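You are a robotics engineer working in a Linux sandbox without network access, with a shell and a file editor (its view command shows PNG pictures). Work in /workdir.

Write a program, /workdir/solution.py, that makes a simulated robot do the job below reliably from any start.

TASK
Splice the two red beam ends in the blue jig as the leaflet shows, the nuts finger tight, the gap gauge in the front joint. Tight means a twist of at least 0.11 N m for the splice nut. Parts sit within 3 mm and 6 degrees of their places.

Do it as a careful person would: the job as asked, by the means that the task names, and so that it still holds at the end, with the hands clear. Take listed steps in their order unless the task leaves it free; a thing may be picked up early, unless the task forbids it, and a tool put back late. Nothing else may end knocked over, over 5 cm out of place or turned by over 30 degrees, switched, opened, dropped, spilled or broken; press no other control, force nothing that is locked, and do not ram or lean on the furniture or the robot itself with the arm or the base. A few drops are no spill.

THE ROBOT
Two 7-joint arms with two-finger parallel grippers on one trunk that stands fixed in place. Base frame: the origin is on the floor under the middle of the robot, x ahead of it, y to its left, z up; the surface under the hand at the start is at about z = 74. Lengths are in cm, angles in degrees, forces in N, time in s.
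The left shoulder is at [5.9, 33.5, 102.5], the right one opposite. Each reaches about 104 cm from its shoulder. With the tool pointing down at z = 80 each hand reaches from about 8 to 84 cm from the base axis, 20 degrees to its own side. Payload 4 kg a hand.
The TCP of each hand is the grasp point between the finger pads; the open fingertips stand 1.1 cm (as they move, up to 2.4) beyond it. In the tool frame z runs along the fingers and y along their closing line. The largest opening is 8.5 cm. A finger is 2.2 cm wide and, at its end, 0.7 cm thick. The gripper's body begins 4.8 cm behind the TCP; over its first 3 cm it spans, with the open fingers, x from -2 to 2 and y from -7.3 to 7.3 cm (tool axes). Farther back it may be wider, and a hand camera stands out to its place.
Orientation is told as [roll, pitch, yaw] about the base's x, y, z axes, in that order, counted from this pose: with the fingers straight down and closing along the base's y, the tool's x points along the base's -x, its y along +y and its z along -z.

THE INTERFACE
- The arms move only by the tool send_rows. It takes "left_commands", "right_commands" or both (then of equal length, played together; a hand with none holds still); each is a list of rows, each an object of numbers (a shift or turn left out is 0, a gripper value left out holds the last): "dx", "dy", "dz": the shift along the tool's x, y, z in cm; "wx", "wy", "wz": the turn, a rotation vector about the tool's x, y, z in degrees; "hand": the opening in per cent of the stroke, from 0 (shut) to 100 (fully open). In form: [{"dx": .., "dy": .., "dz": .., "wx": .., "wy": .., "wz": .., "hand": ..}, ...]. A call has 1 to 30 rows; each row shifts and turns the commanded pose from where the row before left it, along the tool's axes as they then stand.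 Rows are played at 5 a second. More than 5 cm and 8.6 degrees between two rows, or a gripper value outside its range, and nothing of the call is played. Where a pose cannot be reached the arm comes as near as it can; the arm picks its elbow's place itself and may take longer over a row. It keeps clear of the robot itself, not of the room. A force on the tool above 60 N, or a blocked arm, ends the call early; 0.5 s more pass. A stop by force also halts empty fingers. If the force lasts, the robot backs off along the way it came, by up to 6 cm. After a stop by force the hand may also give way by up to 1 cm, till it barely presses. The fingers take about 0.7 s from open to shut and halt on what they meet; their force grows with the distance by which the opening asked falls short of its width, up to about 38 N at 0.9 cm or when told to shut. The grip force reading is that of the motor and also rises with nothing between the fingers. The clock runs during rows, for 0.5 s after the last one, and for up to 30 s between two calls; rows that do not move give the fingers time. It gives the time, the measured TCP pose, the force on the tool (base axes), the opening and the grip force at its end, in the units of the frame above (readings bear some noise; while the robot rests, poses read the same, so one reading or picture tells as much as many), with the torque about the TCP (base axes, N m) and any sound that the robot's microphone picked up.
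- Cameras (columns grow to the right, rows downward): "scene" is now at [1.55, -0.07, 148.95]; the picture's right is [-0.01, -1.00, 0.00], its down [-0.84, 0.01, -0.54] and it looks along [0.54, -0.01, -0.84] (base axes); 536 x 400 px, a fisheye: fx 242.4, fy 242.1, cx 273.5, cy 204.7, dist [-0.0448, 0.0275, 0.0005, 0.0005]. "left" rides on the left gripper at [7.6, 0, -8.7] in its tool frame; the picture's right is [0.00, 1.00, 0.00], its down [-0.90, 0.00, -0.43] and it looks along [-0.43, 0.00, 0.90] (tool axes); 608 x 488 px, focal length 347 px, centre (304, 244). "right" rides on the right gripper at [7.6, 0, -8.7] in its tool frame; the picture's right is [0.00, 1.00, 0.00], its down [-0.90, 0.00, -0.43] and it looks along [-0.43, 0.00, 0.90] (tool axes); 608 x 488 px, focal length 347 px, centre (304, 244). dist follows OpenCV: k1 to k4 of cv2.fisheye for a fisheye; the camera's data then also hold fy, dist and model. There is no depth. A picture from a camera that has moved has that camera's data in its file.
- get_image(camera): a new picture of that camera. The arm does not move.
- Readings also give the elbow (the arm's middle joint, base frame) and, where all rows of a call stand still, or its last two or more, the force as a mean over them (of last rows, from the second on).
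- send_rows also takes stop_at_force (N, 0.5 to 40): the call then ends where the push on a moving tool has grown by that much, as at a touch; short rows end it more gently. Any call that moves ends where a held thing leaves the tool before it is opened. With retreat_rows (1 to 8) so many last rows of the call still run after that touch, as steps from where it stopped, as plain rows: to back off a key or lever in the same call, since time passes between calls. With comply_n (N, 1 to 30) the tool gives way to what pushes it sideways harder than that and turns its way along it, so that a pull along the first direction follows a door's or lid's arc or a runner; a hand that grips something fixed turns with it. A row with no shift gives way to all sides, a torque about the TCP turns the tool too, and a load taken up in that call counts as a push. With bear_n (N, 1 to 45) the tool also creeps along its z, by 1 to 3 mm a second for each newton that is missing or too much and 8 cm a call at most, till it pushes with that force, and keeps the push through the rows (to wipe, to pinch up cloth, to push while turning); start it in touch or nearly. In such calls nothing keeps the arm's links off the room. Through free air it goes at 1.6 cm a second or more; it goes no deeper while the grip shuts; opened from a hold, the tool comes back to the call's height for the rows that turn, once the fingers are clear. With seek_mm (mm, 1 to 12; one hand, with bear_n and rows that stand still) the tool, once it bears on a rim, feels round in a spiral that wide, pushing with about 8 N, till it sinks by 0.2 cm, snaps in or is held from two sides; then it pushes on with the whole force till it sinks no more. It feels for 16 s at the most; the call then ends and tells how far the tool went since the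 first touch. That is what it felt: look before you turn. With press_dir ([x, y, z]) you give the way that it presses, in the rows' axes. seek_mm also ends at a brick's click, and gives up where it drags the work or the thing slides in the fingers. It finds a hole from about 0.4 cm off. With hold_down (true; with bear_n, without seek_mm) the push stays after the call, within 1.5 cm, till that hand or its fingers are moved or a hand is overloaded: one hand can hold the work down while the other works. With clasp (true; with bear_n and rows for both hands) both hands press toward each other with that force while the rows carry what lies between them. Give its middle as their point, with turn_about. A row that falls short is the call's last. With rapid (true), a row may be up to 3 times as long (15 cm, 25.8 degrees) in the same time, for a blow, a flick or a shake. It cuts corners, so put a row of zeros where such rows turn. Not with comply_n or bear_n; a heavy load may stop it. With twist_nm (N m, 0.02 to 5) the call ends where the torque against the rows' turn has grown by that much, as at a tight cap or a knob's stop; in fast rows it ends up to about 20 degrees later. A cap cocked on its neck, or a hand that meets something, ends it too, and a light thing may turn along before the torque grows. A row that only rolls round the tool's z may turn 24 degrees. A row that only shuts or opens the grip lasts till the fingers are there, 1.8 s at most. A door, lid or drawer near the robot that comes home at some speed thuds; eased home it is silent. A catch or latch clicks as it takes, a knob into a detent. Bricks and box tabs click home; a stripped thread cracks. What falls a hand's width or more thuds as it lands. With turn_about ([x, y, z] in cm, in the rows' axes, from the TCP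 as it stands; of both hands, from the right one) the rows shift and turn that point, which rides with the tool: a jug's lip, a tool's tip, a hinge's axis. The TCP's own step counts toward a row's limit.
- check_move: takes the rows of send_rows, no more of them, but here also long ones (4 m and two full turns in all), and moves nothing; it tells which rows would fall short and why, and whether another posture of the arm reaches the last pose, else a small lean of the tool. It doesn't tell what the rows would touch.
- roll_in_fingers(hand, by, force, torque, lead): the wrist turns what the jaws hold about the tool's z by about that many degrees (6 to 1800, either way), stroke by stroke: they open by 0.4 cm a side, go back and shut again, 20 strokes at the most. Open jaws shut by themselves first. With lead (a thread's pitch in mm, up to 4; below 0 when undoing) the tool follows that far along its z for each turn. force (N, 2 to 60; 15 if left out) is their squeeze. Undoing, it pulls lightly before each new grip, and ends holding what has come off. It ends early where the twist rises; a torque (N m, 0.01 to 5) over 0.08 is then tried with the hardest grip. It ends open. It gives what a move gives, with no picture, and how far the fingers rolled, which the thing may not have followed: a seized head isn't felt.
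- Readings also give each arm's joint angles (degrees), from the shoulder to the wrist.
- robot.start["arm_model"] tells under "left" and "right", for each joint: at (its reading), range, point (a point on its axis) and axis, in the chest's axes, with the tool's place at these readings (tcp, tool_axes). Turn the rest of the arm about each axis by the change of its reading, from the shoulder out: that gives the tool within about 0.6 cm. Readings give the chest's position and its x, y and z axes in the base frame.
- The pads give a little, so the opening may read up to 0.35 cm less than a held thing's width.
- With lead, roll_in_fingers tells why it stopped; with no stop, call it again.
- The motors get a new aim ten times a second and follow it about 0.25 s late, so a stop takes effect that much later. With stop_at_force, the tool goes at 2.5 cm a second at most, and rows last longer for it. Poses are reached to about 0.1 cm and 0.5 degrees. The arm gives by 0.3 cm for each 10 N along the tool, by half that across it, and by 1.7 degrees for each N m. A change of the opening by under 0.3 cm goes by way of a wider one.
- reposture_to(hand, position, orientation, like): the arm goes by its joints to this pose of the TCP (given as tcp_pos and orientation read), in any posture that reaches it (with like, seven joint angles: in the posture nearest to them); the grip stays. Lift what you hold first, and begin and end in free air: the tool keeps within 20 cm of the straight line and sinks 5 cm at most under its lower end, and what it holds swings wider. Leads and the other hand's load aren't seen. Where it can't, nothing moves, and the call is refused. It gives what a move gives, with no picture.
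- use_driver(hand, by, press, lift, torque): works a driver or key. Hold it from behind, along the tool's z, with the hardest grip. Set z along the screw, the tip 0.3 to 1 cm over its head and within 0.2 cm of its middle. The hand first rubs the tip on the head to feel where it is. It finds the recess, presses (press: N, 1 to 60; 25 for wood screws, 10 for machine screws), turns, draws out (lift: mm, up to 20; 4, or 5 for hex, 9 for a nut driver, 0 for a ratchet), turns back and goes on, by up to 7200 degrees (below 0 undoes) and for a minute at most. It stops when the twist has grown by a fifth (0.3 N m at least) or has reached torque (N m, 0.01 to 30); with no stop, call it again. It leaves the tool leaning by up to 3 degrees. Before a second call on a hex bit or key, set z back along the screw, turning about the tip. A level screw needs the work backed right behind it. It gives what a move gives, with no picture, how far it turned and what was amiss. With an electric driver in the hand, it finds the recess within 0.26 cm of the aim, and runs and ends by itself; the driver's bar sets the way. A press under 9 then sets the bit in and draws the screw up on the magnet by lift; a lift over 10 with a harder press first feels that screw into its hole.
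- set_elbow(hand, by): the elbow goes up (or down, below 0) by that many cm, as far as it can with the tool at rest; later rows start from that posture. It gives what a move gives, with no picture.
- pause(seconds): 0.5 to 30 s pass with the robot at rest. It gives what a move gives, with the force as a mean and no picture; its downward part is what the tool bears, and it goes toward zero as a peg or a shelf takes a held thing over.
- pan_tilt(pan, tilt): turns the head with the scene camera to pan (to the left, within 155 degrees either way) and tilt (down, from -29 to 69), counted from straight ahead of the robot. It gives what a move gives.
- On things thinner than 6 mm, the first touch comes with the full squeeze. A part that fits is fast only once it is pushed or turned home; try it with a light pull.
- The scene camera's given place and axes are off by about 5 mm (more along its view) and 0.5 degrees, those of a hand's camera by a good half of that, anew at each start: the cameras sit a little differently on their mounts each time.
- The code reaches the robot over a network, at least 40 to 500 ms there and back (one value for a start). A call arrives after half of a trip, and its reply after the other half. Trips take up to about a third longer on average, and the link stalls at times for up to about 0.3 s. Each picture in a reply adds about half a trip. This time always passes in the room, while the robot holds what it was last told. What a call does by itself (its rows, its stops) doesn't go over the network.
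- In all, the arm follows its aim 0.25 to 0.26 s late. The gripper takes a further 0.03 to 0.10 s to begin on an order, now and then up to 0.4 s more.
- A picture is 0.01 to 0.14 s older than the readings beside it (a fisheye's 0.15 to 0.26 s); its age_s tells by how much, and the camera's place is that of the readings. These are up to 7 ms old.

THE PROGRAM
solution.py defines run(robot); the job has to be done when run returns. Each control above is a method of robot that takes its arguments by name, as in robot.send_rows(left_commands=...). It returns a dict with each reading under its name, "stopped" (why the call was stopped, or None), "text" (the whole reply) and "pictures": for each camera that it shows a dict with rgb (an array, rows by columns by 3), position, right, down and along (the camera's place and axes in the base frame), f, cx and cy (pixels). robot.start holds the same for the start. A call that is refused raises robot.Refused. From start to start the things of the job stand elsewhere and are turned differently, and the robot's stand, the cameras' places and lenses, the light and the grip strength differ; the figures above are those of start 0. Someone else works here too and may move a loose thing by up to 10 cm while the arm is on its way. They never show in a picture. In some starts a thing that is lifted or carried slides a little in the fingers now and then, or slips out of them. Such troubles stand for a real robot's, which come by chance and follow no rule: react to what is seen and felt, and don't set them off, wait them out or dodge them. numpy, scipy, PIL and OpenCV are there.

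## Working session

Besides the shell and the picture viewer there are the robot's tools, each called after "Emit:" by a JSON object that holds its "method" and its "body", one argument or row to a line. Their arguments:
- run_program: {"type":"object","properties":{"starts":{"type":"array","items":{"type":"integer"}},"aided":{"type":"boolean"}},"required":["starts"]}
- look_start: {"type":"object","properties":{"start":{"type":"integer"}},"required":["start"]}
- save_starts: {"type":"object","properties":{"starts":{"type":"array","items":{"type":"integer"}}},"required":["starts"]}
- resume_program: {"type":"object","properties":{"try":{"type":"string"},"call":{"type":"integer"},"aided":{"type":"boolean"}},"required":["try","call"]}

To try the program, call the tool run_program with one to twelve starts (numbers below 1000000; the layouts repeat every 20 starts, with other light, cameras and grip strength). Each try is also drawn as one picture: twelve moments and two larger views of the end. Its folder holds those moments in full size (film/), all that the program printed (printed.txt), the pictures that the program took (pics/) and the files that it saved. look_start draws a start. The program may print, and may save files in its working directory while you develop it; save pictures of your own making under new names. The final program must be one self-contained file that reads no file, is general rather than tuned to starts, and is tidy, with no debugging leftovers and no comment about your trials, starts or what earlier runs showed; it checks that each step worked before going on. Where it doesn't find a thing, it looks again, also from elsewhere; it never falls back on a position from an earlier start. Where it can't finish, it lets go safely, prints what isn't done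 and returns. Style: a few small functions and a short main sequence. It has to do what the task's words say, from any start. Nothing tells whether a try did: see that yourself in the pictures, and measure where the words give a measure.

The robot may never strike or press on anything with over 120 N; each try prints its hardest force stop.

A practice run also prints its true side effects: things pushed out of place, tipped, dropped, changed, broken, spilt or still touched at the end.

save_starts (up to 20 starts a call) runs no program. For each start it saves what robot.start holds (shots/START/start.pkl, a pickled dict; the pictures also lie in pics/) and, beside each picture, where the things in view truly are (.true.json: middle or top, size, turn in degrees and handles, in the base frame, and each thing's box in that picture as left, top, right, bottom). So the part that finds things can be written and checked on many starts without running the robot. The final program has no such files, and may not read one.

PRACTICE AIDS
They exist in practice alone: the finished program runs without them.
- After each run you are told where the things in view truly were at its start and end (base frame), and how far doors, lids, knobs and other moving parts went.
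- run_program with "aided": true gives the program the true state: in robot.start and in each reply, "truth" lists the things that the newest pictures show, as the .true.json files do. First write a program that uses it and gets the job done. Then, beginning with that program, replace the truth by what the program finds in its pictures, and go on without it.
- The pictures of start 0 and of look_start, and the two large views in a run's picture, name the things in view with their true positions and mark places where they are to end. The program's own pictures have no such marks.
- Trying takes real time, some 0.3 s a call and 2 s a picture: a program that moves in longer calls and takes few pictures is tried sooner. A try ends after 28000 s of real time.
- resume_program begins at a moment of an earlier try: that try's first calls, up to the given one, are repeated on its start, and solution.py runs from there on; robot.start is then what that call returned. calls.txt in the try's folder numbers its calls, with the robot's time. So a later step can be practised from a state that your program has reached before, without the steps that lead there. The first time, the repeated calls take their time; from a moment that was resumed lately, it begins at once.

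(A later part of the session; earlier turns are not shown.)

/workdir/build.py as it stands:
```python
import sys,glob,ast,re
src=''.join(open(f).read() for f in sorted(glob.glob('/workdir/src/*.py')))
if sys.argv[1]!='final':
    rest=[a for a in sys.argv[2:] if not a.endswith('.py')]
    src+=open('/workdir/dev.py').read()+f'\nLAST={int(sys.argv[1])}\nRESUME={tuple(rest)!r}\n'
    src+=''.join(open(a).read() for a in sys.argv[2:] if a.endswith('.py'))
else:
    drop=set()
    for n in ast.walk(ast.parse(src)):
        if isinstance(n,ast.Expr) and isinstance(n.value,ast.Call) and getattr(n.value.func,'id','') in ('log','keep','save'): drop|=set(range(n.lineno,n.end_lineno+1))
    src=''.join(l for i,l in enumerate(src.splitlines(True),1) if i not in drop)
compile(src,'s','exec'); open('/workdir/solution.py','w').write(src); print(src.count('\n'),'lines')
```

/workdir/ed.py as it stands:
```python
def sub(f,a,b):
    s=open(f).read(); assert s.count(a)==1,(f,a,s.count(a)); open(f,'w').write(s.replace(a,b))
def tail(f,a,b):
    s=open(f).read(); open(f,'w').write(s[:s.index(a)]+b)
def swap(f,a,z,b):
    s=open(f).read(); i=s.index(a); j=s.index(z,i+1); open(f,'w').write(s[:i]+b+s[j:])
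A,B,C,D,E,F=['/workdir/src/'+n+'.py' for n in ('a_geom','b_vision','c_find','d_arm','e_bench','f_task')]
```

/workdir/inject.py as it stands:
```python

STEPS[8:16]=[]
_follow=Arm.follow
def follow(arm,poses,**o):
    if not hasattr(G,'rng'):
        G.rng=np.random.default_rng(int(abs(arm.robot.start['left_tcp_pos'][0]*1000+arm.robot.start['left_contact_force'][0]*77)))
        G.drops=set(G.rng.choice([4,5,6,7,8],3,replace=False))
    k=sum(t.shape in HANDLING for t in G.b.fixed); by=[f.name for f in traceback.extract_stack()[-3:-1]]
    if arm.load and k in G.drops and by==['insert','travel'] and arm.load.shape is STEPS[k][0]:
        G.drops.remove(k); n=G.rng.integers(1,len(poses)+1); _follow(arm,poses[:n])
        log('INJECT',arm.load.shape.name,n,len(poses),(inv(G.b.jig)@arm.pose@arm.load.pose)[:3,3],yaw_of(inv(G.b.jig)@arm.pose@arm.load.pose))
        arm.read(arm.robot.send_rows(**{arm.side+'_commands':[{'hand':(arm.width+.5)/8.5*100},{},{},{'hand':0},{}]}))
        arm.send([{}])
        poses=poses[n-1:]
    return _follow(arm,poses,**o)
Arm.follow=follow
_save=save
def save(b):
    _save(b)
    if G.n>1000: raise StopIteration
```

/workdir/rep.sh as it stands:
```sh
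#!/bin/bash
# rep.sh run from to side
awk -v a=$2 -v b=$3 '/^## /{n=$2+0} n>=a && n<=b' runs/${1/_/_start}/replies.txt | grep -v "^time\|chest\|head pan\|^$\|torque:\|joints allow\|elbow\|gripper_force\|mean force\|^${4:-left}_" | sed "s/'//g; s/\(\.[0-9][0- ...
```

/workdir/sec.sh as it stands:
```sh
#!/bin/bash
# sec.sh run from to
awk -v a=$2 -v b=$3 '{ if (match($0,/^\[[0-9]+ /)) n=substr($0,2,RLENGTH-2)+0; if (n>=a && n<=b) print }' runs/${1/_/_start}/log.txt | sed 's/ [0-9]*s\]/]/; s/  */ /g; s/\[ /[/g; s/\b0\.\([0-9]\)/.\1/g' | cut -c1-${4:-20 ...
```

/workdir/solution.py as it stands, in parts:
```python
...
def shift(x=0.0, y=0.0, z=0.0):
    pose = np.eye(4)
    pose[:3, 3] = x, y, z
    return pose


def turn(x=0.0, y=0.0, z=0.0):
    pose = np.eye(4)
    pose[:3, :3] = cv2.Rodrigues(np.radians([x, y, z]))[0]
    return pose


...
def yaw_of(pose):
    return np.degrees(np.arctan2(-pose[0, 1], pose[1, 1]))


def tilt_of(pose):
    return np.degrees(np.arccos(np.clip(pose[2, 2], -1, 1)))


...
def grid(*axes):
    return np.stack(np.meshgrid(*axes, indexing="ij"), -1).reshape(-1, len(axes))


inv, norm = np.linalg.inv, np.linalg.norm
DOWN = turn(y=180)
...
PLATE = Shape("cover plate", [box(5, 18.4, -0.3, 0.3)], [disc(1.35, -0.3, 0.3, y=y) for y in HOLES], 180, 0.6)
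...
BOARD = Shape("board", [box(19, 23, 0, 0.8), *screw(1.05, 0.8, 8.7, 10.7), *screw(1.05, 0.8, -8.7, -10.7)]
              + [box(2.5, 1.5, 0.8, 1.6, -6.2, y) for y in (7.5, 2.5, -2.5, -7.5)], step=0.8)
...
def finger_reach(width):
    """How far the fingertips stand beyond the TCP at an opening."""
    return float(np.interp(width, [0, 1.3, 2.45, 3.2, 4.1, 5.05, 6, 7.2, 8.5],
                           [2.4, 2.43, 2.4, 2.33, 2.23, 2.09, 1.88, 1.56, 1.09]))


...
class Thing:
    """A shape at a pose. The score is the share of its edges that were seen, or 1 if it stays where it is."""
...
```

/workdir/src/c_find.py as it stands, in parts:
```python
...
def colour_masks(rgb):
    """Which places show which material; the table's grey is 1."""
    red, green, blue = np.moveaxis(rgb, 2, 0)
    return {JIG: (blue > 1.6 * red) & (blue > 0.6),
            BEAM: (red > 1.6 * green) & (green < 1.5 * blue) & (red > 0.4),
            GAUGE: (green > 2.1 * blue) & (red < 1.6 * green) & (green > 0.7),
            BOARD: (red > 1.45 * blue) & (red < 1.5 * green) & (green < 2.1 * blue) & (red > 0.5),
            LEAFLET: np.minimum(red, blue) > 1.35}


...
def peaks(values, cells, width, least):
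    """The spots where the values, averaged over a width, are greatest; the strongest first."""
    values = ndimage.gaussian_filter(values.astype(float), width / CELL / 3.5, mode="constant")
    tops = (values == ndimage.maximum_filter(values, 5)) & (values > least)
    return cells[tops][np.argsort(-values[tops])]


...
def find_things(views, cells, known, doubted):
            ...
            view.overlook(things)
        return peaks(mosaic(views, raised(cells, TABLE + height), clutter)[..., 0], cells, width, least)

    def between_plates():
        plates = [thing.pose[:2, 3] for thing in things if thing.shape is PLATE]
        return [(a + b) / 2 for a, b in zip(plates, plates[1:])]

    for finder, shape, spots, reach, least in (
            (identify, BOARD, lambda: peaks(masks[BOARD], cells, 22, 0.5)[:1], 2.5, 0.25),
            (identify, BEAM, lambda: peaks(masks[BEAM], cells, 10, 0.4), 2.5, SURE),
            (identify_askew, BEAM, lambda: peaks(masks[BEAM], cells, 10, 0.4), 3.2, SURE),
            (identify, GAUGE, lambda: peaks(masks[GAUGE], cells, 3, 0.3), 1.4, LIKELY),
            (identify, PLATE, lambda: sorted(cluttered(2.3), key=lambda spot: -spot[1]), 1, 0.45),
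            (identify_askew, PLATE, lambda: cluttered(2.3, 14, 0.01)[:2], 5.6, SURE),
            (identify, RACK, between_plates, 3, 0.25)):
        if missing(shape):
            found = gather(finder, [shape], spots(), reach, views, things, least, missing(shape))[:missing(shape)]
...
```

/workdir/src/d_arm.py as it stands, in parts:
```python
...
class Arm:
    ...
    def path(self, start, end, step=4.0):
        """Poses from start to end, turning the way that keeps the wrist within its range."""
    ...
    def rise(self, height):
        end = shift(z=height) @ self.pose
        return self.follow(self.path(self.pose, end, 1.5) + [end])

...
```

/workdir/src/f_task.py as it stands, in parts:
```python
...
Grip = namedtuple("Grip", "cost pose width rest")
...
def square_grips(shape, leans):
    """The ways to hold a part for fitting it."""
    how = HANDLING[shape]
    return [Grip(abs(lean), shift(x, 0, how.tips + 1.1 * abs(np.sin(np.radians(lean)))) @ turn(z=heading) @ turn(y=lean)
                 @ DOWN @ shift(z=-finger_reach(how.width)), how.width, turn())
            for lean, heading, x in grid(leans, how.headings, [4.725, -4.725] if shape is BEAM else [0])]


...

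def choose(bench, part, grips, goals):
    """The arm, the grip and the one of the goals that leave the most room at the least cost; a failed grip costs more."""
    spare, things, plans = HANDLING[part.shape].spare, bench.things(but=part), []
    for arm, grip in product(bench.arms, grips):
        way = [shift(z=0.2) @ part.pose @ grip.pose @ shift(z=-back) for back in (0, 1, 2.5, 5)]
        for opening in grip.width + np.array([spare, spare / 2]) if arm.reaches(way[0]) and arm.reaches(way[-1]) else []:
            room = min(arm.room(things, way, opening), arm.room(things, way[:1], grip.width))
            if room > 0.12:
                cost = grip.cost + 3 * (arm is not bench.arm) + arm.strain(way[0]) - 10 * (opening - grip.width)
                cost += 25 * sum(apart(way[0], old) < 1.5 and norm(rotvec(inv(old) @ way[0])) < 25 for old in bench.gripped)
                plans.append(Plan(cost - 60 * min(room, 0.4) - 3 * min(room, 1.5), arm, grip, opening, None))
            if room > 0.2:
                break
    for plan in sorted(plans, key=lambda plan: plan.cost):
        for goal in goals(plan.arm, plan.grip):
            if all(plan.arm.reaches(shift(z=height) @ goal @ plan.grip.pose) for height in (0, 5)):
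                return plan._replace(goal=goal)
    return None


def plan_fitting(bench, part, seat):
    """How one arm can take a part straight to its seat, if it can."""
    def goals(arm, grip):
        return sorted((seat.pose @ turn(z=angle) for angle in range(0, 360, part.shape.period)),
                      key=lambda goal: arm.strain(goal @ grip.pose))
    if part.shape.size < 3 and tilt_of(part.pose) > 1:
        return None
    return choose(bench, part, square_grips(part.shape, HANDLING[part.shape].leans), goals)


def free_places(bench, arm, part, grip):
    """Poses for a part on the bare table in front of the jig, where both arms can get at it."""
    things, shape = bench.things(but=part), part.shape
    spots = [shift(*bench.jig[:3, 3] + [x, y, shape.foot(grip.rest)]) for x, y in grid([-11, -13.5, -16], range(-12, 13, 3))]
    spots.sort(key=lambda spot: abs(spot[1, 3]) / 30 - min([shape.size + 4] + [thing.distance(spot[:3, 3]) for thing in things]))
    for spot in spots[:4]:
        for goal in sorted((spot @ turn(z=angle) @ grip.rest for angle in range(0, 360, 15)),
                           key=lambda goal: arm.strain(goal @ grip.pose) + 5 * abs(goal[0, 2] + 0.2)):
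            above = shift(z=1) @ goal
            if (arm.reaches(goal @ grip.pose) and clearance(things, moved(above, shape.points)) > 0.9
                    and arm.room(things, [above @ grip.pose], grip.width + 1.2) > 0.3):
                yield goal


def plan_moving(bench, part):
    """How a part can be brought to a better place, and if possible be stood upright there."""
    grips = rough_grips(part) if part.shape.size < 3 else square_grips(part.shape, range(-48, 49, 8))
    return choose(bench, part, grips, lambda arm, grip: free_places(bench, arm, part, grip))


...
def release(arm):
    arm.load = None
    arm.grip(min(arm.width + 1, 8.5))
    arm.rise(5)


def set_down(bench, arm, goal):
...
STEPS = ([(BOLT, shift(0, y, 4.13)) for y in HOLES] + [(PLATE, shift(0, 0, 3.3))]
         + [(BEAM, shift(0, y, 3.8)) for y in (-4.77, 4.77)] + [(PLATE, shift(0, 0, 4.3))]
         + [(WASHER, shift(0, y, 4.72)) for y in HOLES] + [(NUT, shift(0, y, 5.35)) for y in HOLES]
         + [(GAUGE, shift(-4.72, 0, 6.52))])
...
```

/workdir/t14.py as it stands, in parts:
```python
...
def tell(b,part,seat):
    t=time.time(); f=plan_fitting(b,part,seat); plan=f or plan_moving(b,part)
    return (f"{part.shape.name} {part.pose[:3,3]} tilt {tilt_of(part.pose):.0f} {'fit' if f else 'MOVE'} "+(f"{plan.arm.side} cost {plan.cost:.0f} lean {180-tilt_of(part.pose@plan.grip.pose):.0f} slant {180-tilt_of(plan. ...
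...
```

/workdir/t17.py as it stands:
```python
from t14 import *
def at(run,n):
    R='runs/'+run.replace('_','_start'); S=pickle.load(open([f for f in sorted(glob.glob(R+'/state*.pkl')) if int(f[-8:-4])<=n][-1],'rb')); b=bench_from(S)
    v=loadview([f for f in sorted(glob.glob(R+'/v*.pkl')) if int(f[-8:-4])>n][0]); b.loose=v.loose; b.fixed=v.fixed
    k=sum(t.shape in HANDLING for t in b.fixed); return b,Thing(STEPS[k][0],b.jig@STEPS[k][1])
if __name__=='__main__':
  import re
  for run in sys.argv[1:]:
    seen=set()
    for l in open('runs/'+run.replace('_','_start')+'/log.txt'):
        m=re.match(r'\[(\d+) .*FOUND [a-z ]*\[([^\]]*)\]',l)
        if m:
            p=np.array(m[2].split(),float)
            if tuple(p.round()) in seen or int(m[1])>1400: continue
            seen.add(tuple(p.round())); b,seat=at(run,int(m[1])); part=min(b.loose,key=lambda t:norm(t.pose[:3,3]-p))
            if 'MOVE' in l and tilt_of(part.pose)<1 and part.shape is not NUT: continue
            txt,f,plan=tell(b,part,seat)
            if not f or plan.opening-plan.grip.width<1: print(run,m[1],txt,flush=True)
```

```bash
cd /workdir && python - <<'E'
from ed import *
sub(C,"BEAM: (red > 1.6 * green)","BEAM: (red > 1.5 * green)")
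sub(C,"GAUGE: (green > 2.1 * blue) & (red < 1.6 * green)","GAUGE: (green > 2 * blue) & (red < 1.5 * green)")
sub(C,"BOARD: (red > 1.45 * blue) & (red < 1.5 * green) & (green < 2.1 * blue)","BOARD: (red > 1.33 * blue) & (red < 1.5 * green) & (green < 2 * blue)")
sub(C,"peaks(masks[BOARD], cells, 22, 0.5)[:1]","peaks(masks[BOARD], cells, 22, 0.35)[:2]")
sub(F,"    if part.shape.size < 3 and tilt_of(part.pose) > 1:\n","    if part.shape is not seat.shape or part.shape.size < 3 and tilt_of(part.pose) > 1:\n")
sub(F,'''def choose(bench''','''def spare_grips(shape):
    """The ways to get hold of a large part that has fallen badly: off its middle, less deep, or a plate by its rim."""
    grips = square_grips(shape, range(-48, 49, 12))
    if shape is PLATE:
        grips = [grip._replace(cost=grip.cost + abs(skew), pose=turn(y=skew) @ grip.pose) for grip in grips for skew in (0, 10, -10)]
        grips += [Grip(50, turn(y=side) @ shift(z=1.3) @ turn(z=heading) @ DOWN @ shift(z=-finger_reach(0.6)), 0.6, turn(y=-side / 2))
                  for side, heading in grid([90, -90], [90, 270])]
    return [grip._replace(cost=grip.cost + 5 * abs(y) + 40 * back, pose=shift(y=y) @ grip.pose @ shift(z=-back))
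            for grip in grips for y, back in grid([0, 1.5, -1.5, 3, -3] + [5, -5] * (shape is PLATE), [0, 0.25])]


def choose(bench''')
sub(F,"else square_grips(part.shape, range(-48, 49, 8))","else spare_grips(part.shape)")
sub(F,"for spot in spots[:4]:","for spot in spots[:6]:")
sub(F,'''    arm.grip(min(arm.width + 1, 8.5))
    arm.rise(5)
''','''    arm.grip(min(arm.width + 1, 8.5))
    arm.follow(arm.path(arm.pose, arm.pose @ shift(z=-2.5), 1.0))
    arm.rise(2.5)
''')
E
cat > t18.py <<'E'
from t17 import *
for run,n,p in (('016_6',365,[48.8,4,75.8]),('016_9',486,[50.57,5,79.9]),('016_36',768,[62,24,74.7]),('016_36',415,[59.3,-2.9,75.4])):
    b,seat=at(run,n); part=min(b.loose,key=lambda t:norm(t.pose[:3,3]-p))
    for k in range(2):
        txt,f,plan=tell(b,part,seat); print(run,k,txt,flush=True)
        if f or not plan: break
        part.pose=plan.goal; b.arm=plan.arm
        if part.shape is PLATE: part.pose=shift(*plan.goal[:2,3],74.3)@turn(z=yaw_of(plan.goal)); seat=Thing(PLATE,b.jig@STEPS[7][1])
E
export OMP_NUM_THREADS=1 OPENBLAS_NUM_THREADS=1; python t18.py
```

```text
016_6 0 cover plate [48.82  3.97 75.77] tilt 4 MOVE left cost -23 lean 4 slant 0 yaw -90 w 5.0/6.2 at [-3.    0.    1.85] rest 0 12s
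016_6 1 cover plate [39.   7.  74.3] tilt 0 fit left cost -27 lean 0 slant 0 yaw -150 w 5.0/6.2 at [-0.    0.    1.85] rest 0 0s
016_9 0 cover plate [50.57  5.   79.89] tilt 43 MOVE left cost 12 lean 47 slant 90 yaw 90 w 0.6/1.8 at [ 0.   -0.    3.71] rest 45 6s
016_9 1 cover plate [34.01 10.99 74.3 ] tilt 0 fit left cost -27 lean 0 slant 0 yaw -150 w 5.0/6.2 at [-0.   -0.    1.85] rest 0 0s
016_36 0 cover plate [61.99 23.99 74.7 ] tilt 11 MOVE left cost -10 lean 1 slant 10 yaw 39 w 5.0/6.2 at [ 3.   -0.    1.85] rest 0 8s
016_36 1 cover plate [49.   16.99 74.3 ] tilt 0 fit left cost -27 lean 0 slant 0 yaw 30 w 5.0/6.2 at [-0.   -0.    1.85] rest 0 0s
016_36 0 nut [59.34 -2.86 75.45] tilt 0 MOVE left cost -25 lean 0 slant 0 yaw 143 w 1.9/3.1 at [ 0.4  -0.    2.06] rest 0 63s
016_36 1 nut [49.   -1.01 74.5 ] tilt 0 MOVE left cost -28 lean 0 slant 0 yaw -120 w 1.9/3.1 at [-0.   -0.    2.06] rest 0 56s
```

```bash
cd /workdir && sed -i 's/G.n>1000/G.n>850/' inject.py && python build.py 99 inject.py
```

```text
1322 lines
```

Emit:
{"method": "run_program", "body": {
  "starts": [6,9,36,11,15,18],
  "aided": true
}}

```text
start 6: the program ran to its end; ended at 1114 s after 684 calls; force stops 1, the hardest at 60 N; side effects: none; picture: runs/017_start6/film.png
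truly, at the start (base frame, cm): splice bolt middle [40.0, -10.5, 75.9], turned 115.0 degrees; splice washer middle [43.7, -26.0, 75.7], turned -90.0 degrees; splice bolt middle [36.3, -34.8, 75.9], turned 110.0 degrees; splice washer middle [43.7, -31.0, 75.7], turned -90.0 degrees; splice bolt middle [66.6, -33.9, 75.9], turned -84.0 degrees; splice washer middle [48.6, -38.4, 74.9], turned -85.0 degrees; splice bolt middle [46.0, -9.8, 75.9], turned 175.0 degrees; splice washer middle [43.7, -41.0, 75.7], turned -90.0 degrees; cover plate middle [39.0, 22.0, 76.3], turned -90.0 degrees; beam end middle [60.8, 35.0, 76.7], turned -162.0 degrees; cover plate middle [48.0, 22.0, 76.3], turned -90.0 degrees; beam end middle [59.7, 15.7, 76.7], turned -117.0 degrees; gap gauge middle [43.4, -3.0, 75.4], turned -112.0 degrees; splice nut middle [44.4, -19.6, 74.5], turned 25.0 degrees; splice nut middle [51.3, -26.1, 75.3], turned -92.0 degrees; splice nut middle [53.0, -33.4, 75.3], turned -46.0 degrees
truly, at the end (base frame, cm): splice bolt middle [55.0, -2.6, 78.1], turned 90.0 degrees; splice washer middle [43.7, -26.0, 75.7], turned -90.0 degrees; splice bolt middle [55.0, 2.0, 78.1], turned 150.0 degrees; splice washer middle [43.7, -31.0, 75.7], turned -90.0 degrees; splice bolt middle [55.0, -7.5, 78.1], turned -90.0 degrees; splice washer middle [48.6, -38.4, 74.9], turned -85.0 degrees; splice bolt middle [55.0, -12.1, 78.1], turned 150.0 degrees; splice washer middle [43.7, -41.0, 75.7], turned -90.0 degrees; cover plate middle [54.9, -5.0, 78.3], turned -90.0 degrees; beam end middle [54.9, -9.9, 77.8], turned 89.0 degrees; beam end middle [55.0, -0.4, 77.8], turned 89.0 degrees; gap gauge middle [50.2, -5.0, 80.5], turned -90.0 degrees; splice nut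 middle [44.4, -19.6, 74.5], turned 25.0 degrees; splice nut middle [51.3, -26.1, 75.3], turned -92.0 degrees; splice nut middle [44.8, -46.0, 75.0], turned -83.0 degrees
Mishap: the cover plate slipped out of the fingers.
Mishap: the fingers missed the cover plate.
Mishap: the fingers missed the cover plate.
Mishap: the cover plate slipped out of the fingers.
Mishap: the gap gauge slipped out of the fingers.
The splice is complete.

start 9: the program ran to its end; ended at 1592 s after 901 calls; force stops 0; side effects: none; picture: runs/017_start9/film.png
truly, at the start (base frame, cm): splice bolt middle [34.3, -9.2, 75.9], turned 94.0 degrees; splice washer middle [43.6, -19.0, 74.9], turned -107.0 degrees; splice bolt middle [62.5, -6.5, 75.9], turned -156.0 degrees; splice washer middle [38.7, -21.0, 75.7], turned -90.0 degrees; splice bolt middle [48.5, -40.2, 75.9], turned 86.0 degrees; splice washer middle [38.7, -26.0, 75.7], turned -90.0 degrees; splice bolt middle [36.0, -4.2, 75.9], turned 13.0 degrees; splice washer middle [38.7, -31.0, 75.7], turned -90.0 degrees; cover plate middle [34.0, 32.0, 76.3], turned -90.0 degrees; beam end middle [57.5, 42.9, 76.7], turned -113.0 degrees; cover plate middle [43.0, 32.0, 76.3], turned -90.0 degrees; beam end middle [56.8, 28.5, 76.7], turned -77.0 degrees; gap gauge middle [31.0, -1.1, 75.4], turned 147.0 degrees; splice nut middle [44.1, -12.2, 75.3], turned 101.0 degrees; splice nut middle [48.3, -21.9, 75.3], turned -156.0 degrees; splice nut middle [49.5, -30.1, 75.3], turned -94.0 degrees
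truly, at the end (base frame, cm): splice bolt middle [50.0, -2.1, 78.1], turned 88.0 degrees; splice bolt middle [50.0, 12.0, 78.1], turned -151.0 degrees; splice bolt middle [50.0, 2.5, 78.1], turned 90.0 degrees; splice bolt middle [50.0, 7.4, 78.1], turned 30.0 degrees; cover plate middle [50.0, 4.9, 77.3], turned -90.0 degrees; beam end middle [50.0, 0.3, 77.8], turned 90.0 degrees; cover plate middle [43.0, 32.0, 76.3], turned -90.0 degrees; beam end middle [34.0, 11.0, 76.7], turned -120.0 degrees; gap gauge middle [31.0, -1.1, 75.4], turned 147.0 degrees
Mishap: the cover plate slipped out of the fingers.
Mishap: the beam end is no longer there.
Mishap: the beam end slipped out of the fingers.
Mishap: the arm fell short.
Mishap: the arm fell short.
Mishap: the arm fell short.
Mishap: the arm fell short.
Mishap: the arm fell short.
Mishap: the arm fell short.
Mishap: the arm fell short.
Mishap: the arm fell short.
Mishap: the arm fell short.
Mishap: the arm fell short.
Mishap: the arm fell short.
Mishap: the arm fell short.
Mishap: the arm fell short.
Mishap: the arm fell short.
Mishap: the arm fell short.
Mishap: the arm fell short.
Mishap: the arm fell short.
Mishap: the arm fell short.
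Mishap: the arm fell short.
Mishap: the arm fell short.
Mishap: the arm fell short.
Mishap: the arm fell short.
Mishap: the arm fell short.
Mishap: the arm fell short.
Not fitted: 1 x cover plate, 1 x beam end, 1 x gap gauge

start 36: the program ran to its end; ended at 1744 s after 901 calls; force stops 0; side effects: none; picture: runs/017_start36/film.png
truly, at the start (base frame, cm): splice bolt middle [45.7, -37.2, 75.9], turned -64.0 degrees; splice washer middle [53.7, -16.0, 75.7], turned -90.0 degrees; splice bolt middle [50.2, 13.7, 75.9], turned 109.0 degrees; splice washer middle [54.6, -21.0, 75.7], turned -97.0 degrees; splice bolt middle [71.3, -1.2, 76.9], turned 79.0 degrees; splice washer middle [63.8, -21.8, 74.9], turned -56.0 degrees; splice bolt middle [44.6, -9.0, 75.9], turned -139.0 degrees; splice washer middle [53.7, -31.0, 75.7], turned -90.0 degrees; cover plate middle [50.6, 32.0, 76.3], turned -89.0 degrees; beam end middle [74.8, 42.1, 76.7], turned -114.0 degrees; cover plate middle [58.0, 32.0, 76.3], turned -90.0 degrees; beam end middle [74.1, 27.3, 76.7], turned -58.0 degrees; gap gauge middle [50.5, 5.8, 75.4], turned -26.0 degrees; splice nut middle [59.3, -2.8, 75.5], turned 172.0 degrees; splice nut middle [58.6, -15.4, 75.3], turned 127.0 degrees; splice nut middle [58.7, -23.6, 75.3], turned -105.0 degrees
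truly, at the end (base frame, cm): splice bolt middle [65.0, 12.1, 78.1], turned 30.0 degrees; splice washer middle [53.7, -16.0, 75.7], turned -90.0 degrees; splice bolt middle [65.0, 7.5, 78.1], turned 150.0 degrees; splice washer middle [54.6, -21.0, 75.7], turned -97.0 degrees; splice bolt middle [65.0, 2.6, 78.1], turned 90.0 degrees; splice washer middle [63.8, -21.8, 74.9], turned -56.0 degrees; splice bolt middle [65.0, -2.0, 78.1], turned -150.0 degrees; cover plate middle [65.0, 5.1, 77.3], turned 90.0 degrees; beam end middle [65.0, 9.8, 77.8], turned -90.0 degrees; cover plate middle [61.2, 24.8, 75.5], turned -136.0 degrees; beam end middle [65.0, 0.3, 77.8], turned -90.0 degrees; gap gauge middle [51.8, 11.8, 75.4], turned -26.0 degrees; splice nut middle [49.0, -0.9, 74.5], turned -89.0 degrees; splice nut middle [63.1, -27.0, 75.3], turned -85.0 degrees; leaflet middle [94.7, 10.0, 87.3], turned -93.0 degrees
Mishap: the cover plate slipped out of the fingers.
Mishap: the beam end slipped out of the fingers.
Mishap: the cover plate slipped out of the fingers.
Mishap: there is no way to take hold of the cover plate.
Mishap: there is no way to take hold of the cover plate.
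Mishap: there is no way to take hold of the cover plate.
Mishap: there is no way to take hold of the cover plate.
Mishap: there is no way to take hold of the cover plate.
Mishap: there is no way to take hold of the cover plate.
Mishap: there is no way to take hold of the cover plate.

start 11: the program ran to its end; ended at 937 s after 617 calls; force stops 0; side effects: none; picture: runs/017_start11/film.png
truly, at the start (base frame, cm): splice bolt middle [71.2, 18.2, 75.9], turned 131.0 degrees; splice washer middle [48.7, -11.0, 75.7], turned -90.0 degrees; splice bolt middle [44.9, 13.8, 75.9], turned -79.0 degrees; splice washer middle [58.4, -21.4, 74.9], turned -90.0 degrees; splice bolt middle [41.5, 1.7, 75.9], turned 57.0 degrees; splice washer middle [48.7, -21.0, 75.7], turned -90.0 degrees; splice bolt middle [40.9, -18.4, 75.9], turned 144.0 degrees; splice washer middle [61.1, -17.0, 74.9], turned -86.0 degrees; cover plate middle [44.0, 37.0, 76.3], turned -90.0 degrees; beam end middle [75.8, 44.3, 76.7], turned -115.0 degrees; cover plate middle [53.0, 37.0, 76.3], turned -90.0 degrees; beam end middle [66.0, 30.1, 76.7], turned -116.0 degrees; gap gauge middle [49.1, 5.2, 75.4], turned -22.0 degrees; splice nut middle [59.9, -12.8, 75.3], turned -97.0 degrees; splice nut middle [55.1, -14.6, 75.3], turned -65.0 degrees; splice nut middle [53.5, -20.3, 75.3], turned -34.0 degrees
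truly, at the end (base frame, cm): splice bolt middle [60.0, 2.9, 78.1], turned 150.0 degrees; splice washer middle [48.7, -11.0, 75.7], turned -90.0 degrees; splice bolt middle [60.0, 7.5, 78.1], turned -90.0 degrees; cover plate middle [60.0, 10.0, 77.3], turned -90.0 degrees; beam end middle [60.0, 5.3, 77.8], turned 90.0 degrees; cover plate middle [60.0, 10.0, 78.3], turned -90.0 degrees; beam end middle [60.0, 14.8, 77.8], turned -91.0 degrees; gap gauge middle [55.2, 10.1, 80.5], turned -89.0 degrees
Mishap: the beam end slipped out of the fingers.
Mishap: the cover plate slipped out of the fingers.
Mishap: the gap gauge slipped out of the fingers.
The splice is complete.

start 15: the program ran to its end; ended at 697 s after 429 calls; force stops 0; side effects: none; picture: runs/017_start15/film.png
truly, at the start (base frame, cm): splice bolt middle [75.9, -10.6, 75.9], turned -43.0 degrees; splice washer middle [54.8, -31.2, 75.7], turned -99.0 degrees; splice bolt middle [76.1, -18.6, 75.9], turned -177.0 degrees; splice washer middle [60.6, -39.7, 74.9], turned -98.0 degrees; splice bolt middle [46.7, -39.3, 75.9], turned -21.0 degrees; splice washer middle [58.7, -47.2, 74.9], turned -89.0 degrees; splice bolt middle [73.1, -27.6, 75.9], turned -19.0 degrees; splice washer middle [53.7, -46.0, 75.7], turned -90.0 degrees; cover plate middle [49.0, 17.0, 76.3], turned -90.0 degrees; beam end middle [79.9, 25.0, 76.7], turned -23.0 degrees; cover plate middle [58.2, 17.0, 76.3], turned -89.0 degrees; beam end middle [72.3, 10.7, 76.7], turned -72.0 degrees; gap gauge middle [53.9, -8.0, 75.4], turned 30.0 degrees; splice nut middle [65.0, -32.7, 75.3], turned -125.0 degrees; splice nut middle [60.2, -35.1, 75.3], turned 19.0 degrees; splice nut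 middle [65.3, -40.8, 75.3], turned 15.0 degrees
truly, at the end (base frame, cm): splice bolt middle [65.0, -17.1, 78.1], turned -90.0 degrees; splice bolt middle [65.0, -12.5, 78.1], turned 150.0 degrees; splice washer middle [60.6, -39.7, 74.9], turned -98.0 degrees; splice washer middle [58.7, -47.2, 74.9], turned -89.0 degrees; splice washer middle [53.7, -46.0, 75.7], turned -90.0 degrees; cover plate middle [65.1, -10.1, 77.5], turned -91.0 degrees; beam end middle [65.0, -14.8, 77.9], turned -90.0 degrees; cover plate middle [58.2, 17.0, 76.3], turned -89.0 degrees; beam end middle [69.3, -5.2, 78.7], turned -90.0 degrees; gap gauge middle [53.9, -8.0, 75.4], turned 30.0 degrees; splice nut middle [65.3, -40.8, 75.3], turned 15.0 degrees; splice nut middle [60.0, -52.3, 74.5], turned 1.0 degrees; leaflet middle [91.1, -7.1, 87.3], turned -90.0 degrees
Mishap: the cover plate slipped out of the fingers.
Mishap: the beam end slipped out of the fingers.
Mishap: there is no way to take hold of the beam end.
   return np.concatenate([((view.project(moved(pose, points)) - found) * normals).sum(1)
           ~~~~~~~~~~~~~~^^^^^^^^^^^^^^^^^^^^^^^^^^^^^^^^^^^^^^^^^^^^^^^^^^^^^^^^^^^^^^^^
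                           for view, (points, found, normals) in zip(views, edges)])
                           ^^^^^^^^^^^^^^^^^^^^^^^^^^^^^^^^^^^^^^^^^^^^^^^^^^^^^^^^^
ValueError: need at least one array to concatenate

start 18: the program ran to its end; ended at 1002 s after 623 calls; force stops 0; side effects: none; picture: runs/017_start18/film.png
truly, at the start (base frame, cm): splice bolt middle [73.5, 2.0, 75.9], turned -36.0 degrees; splice washer middle [48.7, -11.0, 75.7], turned -90.0 degrees; splice bolt middle [39.1, -16.6, 75.9], turned -15.0 degrees; splice washer middle [48.7, -16.0, 75.7], turned -90.0 degrees; splice bolt middle [73.2, -8.5, 75.9], turned -126.0 degrees; splice washer middle [49.3, -21.2, 75.7], turned -92.0 degrees; splice bolt middle [60.5, -16.8, 76.7], turned -25.0 degrees; splice washer middle [50.6, -26.0, 75.4], turned -90.0 degrees; cover plate middle [44.0, 37.0, 76.3], turned -90.0 degrees; beam end middle [66.2, 49.9, 76.7], turned -128.0 degrees; cover plate middle [53.0, 37.0, 76.3], turned -90.0 degrees; beam end middle [63.3, 30.4, 76.7], turned -110.0 degrees; gap gauge middle [40.7, 10.9, 75.4], turned 90.0 degrees; splice nut middle [59.1, -9.6, 75.3], turned -91.0 degrees; splice nut middle [55.8, -13.4, 75.3], turned -80.0 degrees; splice nut middle [55.5, -19.3, 75.3], turned 44.0 degrees
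truly, at the end (base frame, cm): splice bolt middle [60.1, 2.9, 78.1], turned -90.0 degrees; splice bolt middle [60.1, 17.0, 78.1], turned 30.0 degrees; splice bolt middle [60.1, 7.5, 78.1], turned -150.0 degrees; splice bolt middle [60.0, 12.5, 78.1], turned 30.0 degrees; beam end middle [60.1, 5.3, 77.8], turned 90.0 degrees; cover plate middle [60.1, 10.0, 78.3], turned -90.0 degrees; beam end middle [60.1, 14.7, 77.8], turned -91.0 degrees; gap gauge middle [55.3, 10.0, 80.5], turned 90.0 degrees; splice nut middle [59.1, -9.6, 75.3], turned -91.0 degrees
Mishap: the beam end slipped out of the fingers.
Mishap: the beam end slipped out of the fingers.
Mishap: the cover plate slipped out of the fingers.
The splice is complete.
```

```bash
cd /workdir; cat > ev.sh <<'E'
#!/bin/bash
# ev.sh run from to
./sec.sh $1 $2 $3 140 | grep "INJECT\|TROUBLE\|FOUND\|SURVEY\|stopped" | sed 's/ out of the fingers//; s/there is no way to take hold of the/noway/'
E
chmod +x ev.sh; echo 6; ./sec.sh 017_6 262 400 150 | grep -v "truth\|STATE"; echo 9; ./ev.sh 017_9 330 470; echo 36; ./ev.sh 017_36 570 660; echo 15; ./ev.sh 017_15 280 430
```

```text
6
[262] gripped 5.00 [.8 0. 0. ]
[264] INJECT cover plate 8 14 [-5.83 9.63 10.06] .02
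[266] TROUBLE the cover plate slipped out of the fingers [49.17 4.61 85.93]
[284] placed cover plate [-.09 -.01 -.3 ] [-0. -4. 0.] .30
[284] placed bolt [.06 .01 .02] [-0. 0. 1.] .47
[293] FOUND cover plate [48.01 21.99 76.3 ] 179.98 .00 .61 fit ('left', -39, 0, 0, 5.0, 6.2)
[296] last look [0. .02] .58
[303] down [.01 -.01 .15]
[304] gripped 5.00 [-.7 .1 3.4]
[309] in hand 5.00 kept [.02 -.01 -.02] .51 slid [.02 -.01 -.02] [0. -0. 0.] .51
[313] touch [-.01 .01 .06] [.3 .2 -.9]
[323] placed cover plate [.03 -.01 0. ] [0. 0. 0.] .57
[332] FOUND beam end [60.84 35. 76.75] 108.52 .00 .66 fit ('left', -44, 0, 0, .6, 2.2)
[335] last look [-.01 .01] .59
[339] down [.02 -.02 -.01]
[340] gripped .72 [.5 .3 -1.5]
[344] in hand .61 kept [.01 0. -.14] .29 slid [-0. .01 .27] [-2. -0. 0.] .50
[350] touch [-.07 -.04 -.04] [1. .4 -4.7]
[360] placed beam end [-.09 -.09 -.01] [-0. 0. -0.] .55
[378] FOUND beam end [59.73 15.75 76.75] 153.19 .00 .64 fit ('left', -44, 0, 0, .6, 2.2)
[381] last look [0. -.01] .59
[386] down [-.06 -.02 -.05]
[387] gripped .71 [.6 .5 .5]
[392] in hand .57 kept [-.02 0. .07] .34 slid [-.04 .01 .28] [-2. -0. -0.] .50
[397] touch [.02 -.01 -.06] [.6 -.3 -6. ]
9
[351] FOUND beam end [56.79 28.45 76.75] 13.21 .00 .65 fit ('left', -44, 0, 0, .6, 2.2)
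[354] TROUBLE the beam end is no longer there [61.32 29.67 84.73]
[373] FOUND beam end [63.23 28.2 76.75] 8.08 .00 .66 fit ('left', -44, 0, 0, .6, 2.2)
[383] INJECT beam end 9 16 [4.8 5.46 12.19] 2.73
[385] TROUBLE the beam end slipped [50.12 10.24 88.95]
[412] FOUND beam end [57.49 42.94 76.75] 156.90 .00 .65 fit ('left', -44, 0, 0, .6, 2.2)
36
[620] SURVEY (55, 16) wash66 wash64 nut53 nut53 nut57 wash65 wash69 gap 58 cove59 nut52
[631] FOUND cover plate [61.22 24.85 75.46] 134.33 29.65 .58 MOVE None
[631] TROUBLE noway cover plate [61.25 24.82 86.52]
[656] FOUND cover plate [61.24 24.83 75.5 ] 134.35 30.64 .53 MOVE None
[656] TROUBLE noway cover plate [61.24 24.77 86.45]
15
[308] FOUND cover plate [49. 17. 76.3] .00 .00 .64 fit ('right', -36, 0, 0, 5.0, 6.2)
[319] INJECT cover plate 14 14 [.01 -.1 8.66] -.08
[321] TROUBLE the cover plate slipped [65.05 -10.08 84.66]
[350] FOUND beam end [72.28 10.73 76.75] 18.02 .00 .63 fit ('left', -28, 16, 16, .6, 2.2)
[359] INJECT beam end 7 14 [3.27 6.63 12.02] 8.09
[361] TROUBLE the beam end slipped [63.48 -3.44 89.42]
[385] FOUND beam end [79.89 25.05 76.75] 66.87 .00 .61 fit ('left', -27, 16, 16, .6, 2.2)
[419] FOUND beam end [69.28 -5.18 78.67] -.04 26.56 .54 MOVE None
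[419] TROUBLE noway beam end [66.72 -3.66 89.25]
```

```bash
cd /workdir && echo 6; ./sec.sh 017_6 410 540 150 | grep -v "truth\|STATE\|last look"; echo 9; ./sec.sh 017_9 385 640 120 | grep -v "truth\|STATE\|in hand\|last look"; echo 36; ./ev.sh 017_36 500 620; echo 15; ./sec.sh 017_15 361 430 130 | grep -v "truth\|STATE\|^ " ; grep -B1 -A14 "stopped.*60\|force" runs/017_start6/replies.txt | grep "^stopped" | grep -v "push\|touch\|held thing" | cut -c1-300 | sort | uniq -c | sort -rn | head -5
```

```text
6
[457] SURVEY (55, 16) gap 55 wash69 wash68 wash66 wash66 nut54 nut55 nut53 nut45 cove47
[466] FOUND cover plate [47.2 3.74 75.19] 2.25 21.86 .55 MOVE ('right', -2, 12, 10, 5.0, 6.2)
[476] down [.05 -.04 -.08]
[477] gripped .00 [-1.5 .2 10.9]
[477] TROUBLE the fingers missed the cover plate [46.68 9.03 77.78]
[496] placed cover plate [.04 -.12 -.19] [2. 1. -1.] .15
[505] FOUND cover plate [46.1 3.97 74.91] 3.51 11.55 .58 MOVE ('left', -2, 2, 10, 5.0, 6.2)
[512] down [.04 -.05 -.11]
[513] stopped: stopped in row 1 (left hand): the force on the tool passed its limit at 60 N (the readings are from after the stop); the commanded pose
[513] gripped .01 [.1 -.8 0. ]
[513] TROUBLE the fingers missed the cover plate [46.13 8.85 77.3 ]
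[531] placed cover plate [-.01 -.15 -.16] [3. 0. -1.] .12
[540] FOUND cover plate [45.06 3.69 74.3 ] 1.38 .00 .60 MOVE ('left', 1, 0, 0, 5.0, 6.2)
9
[385] TROUBLE the beam end slipped out of the fingers [50.12 10.24 88.95]
[403] placed beam end [-.04 .02 -.22] [2. 0. -0.] .10
[412] FOUND beam end [57.49 42.94 76.75] 156.90 .00 .65 fit ('left', -44, 0, 0, .6, 2.2)
[420] down [.01 -.03 .07]
[421] gripped .58 [-.1 -.3 2.6]
[433] touch [.01 .08 -.07] [.1 .4 -4.7]
[443] placed beam end [0. .04 -.02] [-0. 0. 0.] .55
[493] SURVEY (55, 16) gap 59 cove65 wash67 wash67 wash69 wash65 nut51 nut51 nut56 nut53
[543] SURVEY (-30, 16) gap 61 cove64 wash61 wash65 wash68 wash63 nut51 nut54 nut52 nut48
[593] SURVEY (-115, 16) gap 63 cove64 wash62 wash62 wash65 wash65 nut53 nut53 nut53 nut50 beam50
[604] FOUND beam end [65.23 10.43 78.5 ] -164.98 89.96 .53 MOVE ('left', -11, 66, 24, .6, 2.2)
[611] down [.06 0. -.02]
[612] gripped .56 [-1.2 .8 0. ]
[615] TROUBLE the arm fell short [51.5 11.35 89.29]
[617] TROUBLE the arm fell short [53.05 11.58 91.72]
[619] TROUBLE the arm fell short [54.04 11.8 94.08]
[620] TROUBLE the arm fell short [53.62 11.76 96. ]
[621] TROUBLE the arm fell short [53.74 11.89 98.02]
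[627] set down [-0. .05 -.09]
36
[500] FOUND beam end [67.87 32.45 76.75] 158.59 .00 .64 fit ('left', -44, 0, 0, .6, 2.2)
[537] FOUND cover plate [58.01 31.99 76.3 ] 179.94 .00 .65 fit ('left', -39, 0, 0, 5.0, 6.2)
[550] INJECT cover plate 9 38 [-5.35 21.08 9.86] 138.85
[552] TROUBLE the cover plate slipped [59.58 25.92 85.71]
[620] SURVEY (55, 16) wash66 wash64 nut53 nut53 nut57 wash65 wash69 gap 58 cove59 nut52
15
[361] TROUBLE the beam end slipped out of the fingers [63.48 -3.44 89.42]
[376] placed beam end [.02 -.05 -.31] [2. 1. -1.] .16
[385] FOUND beam end [79.89 25.05 76.75] 66.87 .00 .61 fit ('left', -27, 16, 16, .6, 2.2)
[388] last look [-.01 -.02] .62
[395] down [.01 -.1 -.05]
[396] gripped .60 [1.3 .6 1. ]
[400] in hand .60 kept [.01 .01 .12] .59 slid [0. .01 .16] [-1. 1. 0.] .61
[403] touch [-.07 -.07 .1 ] [.2 .3 -3.5]
[410] placed beam end [-.05 -.02 .05] [2. -0. 0.] .58
[419] FOUND beam end [69.28 -5.18 78.67] -.04 26.56 .54 MOVE None
[419] TROUBLE there is no way to take hold of the beam end [66.72 -3.66 89.25]
[429] Traceback (most recent call last):
ValueError: need at least one array to concatenate

      4 stopped in row 4 (right hand): the force on the tool changed by as much as was asked; the commanded pose now lies on the row's line, as far along as the tool got
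      3 stopped in row 4 (left hand): the force on the tool changed by as much as was asked; the commanded pose now lies on the row's line, as far along as the tool got
      2 stopped in row 30 (left hand): the force on the tool changed by as much as was asked; the commanded pose now lies on the row's line, as far along as the tool got
      2 stopped in row 3 (left hand): the force on the tool changed by as much as was asked; the commanded pose now lies on the row's line, as far along as the tool got
      2 stopped in row 27 (left hand): the force on the tool changed by as much as was asked; the commanded pose now lies on the row's line, as far along as the tool got
```

```bash
cd /workdir && ./rep.sh 017_9 613 617 right 460 | sed 's/contact_force: \[[^]]*\]//; s/hand out of reach, approached as far as the arm can//'; ./sec.sh 017_9 627 720 120 | grep -v "truth\|STATE\|in hand\|last look"; grep -h "out of reach" runs/01[5-7]*/replies.txt | sed 's/.*(row[s]* [0-9 ,to-]*: //; s/; short by.*//' | sort | uniq -c; grep -c "out of reach" runs/01[5-7]*/replies.txt | grep -v ":0"
```

```text
613 send_rows {commands: (11, ), stop_at_force: 20} tcp_pos: [65.45, 16.02, 85.87] orientation: [0.4, -66.0, -34.5]  gripper_width: 0.56 joint angles: [-43.4, 95.3, -83.7, 121.6, -22.6, -48.2, -70.3] 
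614 send_rows {commands: (30, )} tcp_pos: [51.48, 11.4, 89.25] orientation: [-41.1, 5.6, 74.8]  gripper_width: 0.56 joint angles: [-10.6, 98.5, -120.7, 130.6, -57.1, -117.2, -175.1] left : row 25 (row 25: joint 6, 7 at its end (1 is at the shoulder); short by 0.8 cm and 5.0 degrees) 
615 send_rows {commands: (23, )} tcp_pos: [51.5, 11.35, 89.29] orientation: [-41.5, 5.7, 75.2]  gripper_width: 0.56 joint angles: [-10.4, 98.4, -120.4, 130.8, -56.6, -117.5, -175.7] left : row 1 (row 1: joint 6, 7 at its end (1 is at the shoulder); short by 0.7 cm and 5.0 degrees) 
616 send_rows {commands: (30, )} tcp_pos: [51.71, 11.34, 93.19] orientation: [-41.2, 5.9, 74.7]  gripper_width: 0.56 joint angles: [-10.3, 93.3, -124.9, 127.7, -62.8, -117.5, -175.1] left : row 3 (row 3: joint 6, 7 at its end (1 is at the shoulder); short by 0.8 cm and 5.0 degrees) 
617 send_rows {commands: (2, )} tcp_pos: [53.05, 11.58, 91.72] orientation: [-41.2, 5.9, 74.7]  gripper_width: 0.56 joint angles: [-13.4, 93.6, -120.5, 126.9, -60.9, -112.1, -173.8] 

[627] set down [-0. .05 -.09]
[646] TROUBLE the arm fell short [50.12 9.82 86.91]
[660] TROUBLE the arm fell short [50.12 9.92 86.78]
[674] TROUBLE the arm fell short [50.1 9.81 86.73]
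[688] TROUBLE the arm fell short [50.07 9.77 86.69]
[702] TROUBLE the arm fell short [50.01 9.59 86.7 ]
[716] TROUBLE the arm fell short [49.94 9.9 86.79]
     19 joint 5, 7 at its end (1 is at the shoulder)
      6 joint 6, 7 at its end (1 is at the shoulder)
      1 the arm can't take that pose from this posture
      4 the arm would meet the other arm
      2 the arm would meet the robot's body
runs/015_start28/replies.txt:6
runs/015_start36/replies.txt:1
runs/017_start9/replies.txt:25
```

```bash
cd /workdir && ./rep.sh 017_9 600 607 right 460 | sed 's/contact_force: \[[^]]*\]//; s/hand out of reach, approached as far as the arm can//; s/gripper_width.*joint angles//' | grep -v "get_image\|(1, {}"; ./rep.sh 017_9 627 646 right 460 | sed 's/contact_force: \[[^]]*\]//; s/hand out of reach, approached as far as the arm can//; s/gripper_width.*joint angles//' | grep -v "get_image\|(1, {}" | cut -c1-220; python - <<'E'
import glob,re,numpy as np
np.set_printoptions(suppress=True,precision=0,linewidth=200)
for side in ('left','right'):
    J=np.array([eval(l.split(':')[1]) for f in glob.glob('/workdir/runs/01[5-7]*/replies.txt') if '017_start9' not in f for l in open(f) if l.startswith(side+'_joint')])
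    print(side); print(np.percentile(J,[0,1,50,99,100],axis=0))
E
```

```text
602 send_rows {commands: (11, )} tcp_pos: [65.27, 10.41, 89.46] orientation: [0.0, 0.2, 148.9]  : [23.7, 51.5, 7.4, 53.8, -6.0, 74.8, 13.6] 
605 send_rows {commands: (29, )} tcp_pos: [61.57, 18.69, 82.98] orientation: [0.1, -65.9, -34.1]  : [-49.6, 100.1, -80.3, 127.8, -17.3, -49.3, -69.4] 


627 send_rows {commands: (9, ), stop_at_force: 3} tcp_pos: [31.13, 15.5, 80.08] orientation: [0.1, 23.9, 60.4]  : [-30.1, 99.3, -110.2, 128.5, -104.0, -89.3, -159.7] stopped in row 3 (left hand): the force on the tool ch
628 send_rows {commands: (2, {hand: 18.35})} tcp_pos: [31.1, 15.5, 80.07] orientation: [0.3, 23.7, 60.5]  : [-30.0, 99.1, -110.0, 128.4, -104.2, -89.2, -159.9] 
629 send_rows {commands: (3, )} tcp_pos: [31.68, 16.33, 82.29] orientation: [0.3, 23.6, 60.5]  : [-30.9, 96.6, -112.8, 126.9, -108.0, -90.3, -158.7] 
630 send_rows {commands: (3, )} tcp_pos: [31.73, 16.4, 84.81] orientation: [0.3, 23.6, 60.5]  : [-30.6, 93.7, -115.6, 125.6, -111.7, -91.0, -159.1] 
631 send_rows {commands: (2, {hand: 30.70})} tcp_pos: [31.73, 16.41, 84.8] orientation: [0.3, 23.7, 60.5]  : [-30.6, 93.7, -115.6, 125.6, -111.7, -91.0, -159.1] 
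632 send_rows {commands: (3, )} tcp_pos: [31.72, 16.42, 87.09] orientation: [0.3, 23.7, 60.5]  : [-30.4, 90.8, -118.0, 124.2, -115.1, -91.4, -159.3] 
633 send_rows {commands: (2, {hand: 100.0})} tcp_pos: [31.79, 16.43, 87.12] orientation: [0.3, 23.7, 60.5]  : [-30.4, 90.8, -117.9, 124.0, -115.1, -91.4, -159.2] 
634 send_rows {commands: (9, )} tcp_pos: [53.38, 11.91, 88.6] orientation: [-0.1, 0.3, 15.7]  : [-10.8, 75.2, -98.0, 83.5, -104.3, -99.3, -90.5] 
637 send_rows {commands: (11, )} tcp_pos: [53.97, 11.84, 89.2] orientation: [0.1, -0.2, 80.7]  : [-10.8, 70.2, -91.4, 81.8, -109.5, -94.3, -152.6] 
640 send_rows {commands: (11, )} tcp_pos: [53.82, 11.71, 89.02] orientation: [0.1, 0.2, 145.7]  : [17.6, 37.6, -10.5, 83.7, -172.7, -59.2, -175.3] 
643 send_rows {commands: (3, )} tcp_pos: [50.1, 9.74, 86.92] orientation: [-0.1, -0.1, 141.7]  : [22.0, 36.4, -9.3, 90.5, -173.0, -53.8, -175.4] 
646 send_rows {commands: (11, )} tcp_pos: [50.12, 9.82, 86.91] orientation: [-0.1, -0.1, 143.7]  : [23.6, 36.1, -6.6, 90.6, -175.1, -53.6, -175.5] left : row 1 (row 1: joint 5, 7 at its end (1 is at the shoulder); short 

left
[[ -58.   12.  -54.   32.  -47.    9. -136.]
 [ -30.   15.  -32.   38.  -37.   31. -120.]
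 [ -16.   19.   -0.   94.    0.   71.  117.]
 [  55.   65.   45.  122.   28.   84.  134.]
 [  95.   78.   62.  138.  121.   95.  140.]]
right
[[ -59.    3.  -90.   33. -111.  -95. -156.]
 [ -30.   15.  -31.   38.  -36.   27. -122.]
 [ -27.   15.   -0.   94.    0.   71.  118.]
 [  63.   66.   51.  124.   30.   83.  128.]
 [  97.   80.   98.  139.  154.   92.  152.]]
```

```bash
cd /workdir && python - <<'E'
import glob,re,numpy as np
for f in sorted(glob.glob('/workdir/runs/01[1-7]*/replies.txt')):
    n=0; bad={}
    for l in open(f):
        if l.startswith('## '): n=int(l.split()[1])
        if '_joint angles' in l:
            J=eval(l.split(':')[1])
            if J[5]<15 or abs(J[4])>100: bad.setdefault(l[:4],[]).append((n,J))
    for s,b in bad.items(): print(f[14:-12],s,len(b),b[0],b[-1])
E
./ev.sh 016_28 650 700
```

```text
011_start17 left 11 (228, [92.8, 46.8, 55.8, 130.1, 63.8, -8.9, 58.3]) (239, [92.3, 46.2, 53.4, 129.4, 62.1, -5.6, 57.8])
015_start21 righ 4 (535, [12.1, 44.7, -26.9, 114.5, -5.0, 10.9, 59.8]) (538, [12.2, 45.4, -26.7, 114.6, -4.8, 10.0, 59.9])
015_start28 righ 7 (184, [80.5, 45.2, 0.4, 138.7, 105.1, 48.7, -5.2]) (191, [75.3, 41.2, 3.6, 137.6, 109.2, 44.9, 0.4])
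015_start32 left 4 (282, [4.6, 40.7, -20.7, 112.8, -14.5, 10.3, 57.8]) (285, [4.2, 43.0, -21.1, 112.7, -13.8, 8.6, 58.4])
015_start37 left 9 (238, [71.6, 45.2, 4.1, 136.1, 111.6, 45.8, -2.9]) (247, [67.9, 41.8, 8.3, 133.6, 114.2, 40.6, 2.8])
016_start28 righ 62 (178, [87.0, 45.4, 9.4, 138.5, 105.7, 42.3, -6.7]) (315, [4.7, 43.5, -12.9, 132.9, -103.3, 38.6, -2.8])
017_start9 left 219 (275, [-1.7, 28.4, -4.8, 136.9, 10.1, 14.9, 77.6]) (900, [-42.9, 16.4, -19.7, 92.7, -174.2, -71.8, -68.0])
[655] FOUND gap gauge [27.79 1.77 74.84] -.26 91.41 .61 MOVE ('right', 20, 36, 55, 3.2, 4.4)
[682] FOUND gap gauge [36.47 3.02 75.4 ] -60.47 .00 .60 fit ('right', -39, 0, 0, 1.7, 2.9)
```

```bash
cd /workdir && cat > solution.py <<'E'
def run(robot):
    for like in ([-27,15,0,97,0,68,117],[-27,15,0,97,-172,-68,-63],[-27,15,0,97,0,68,117]):
        try:
            r=robot.reposture_to(hand='left',position=[42,52,102],orientation=[0,0,90],like=like); print(r['left_joint angles'],r['time'],r['stopped'])
        except robot.Refused as e: print(e)
    raise SystemExit
E
```

```text
(no output)
```

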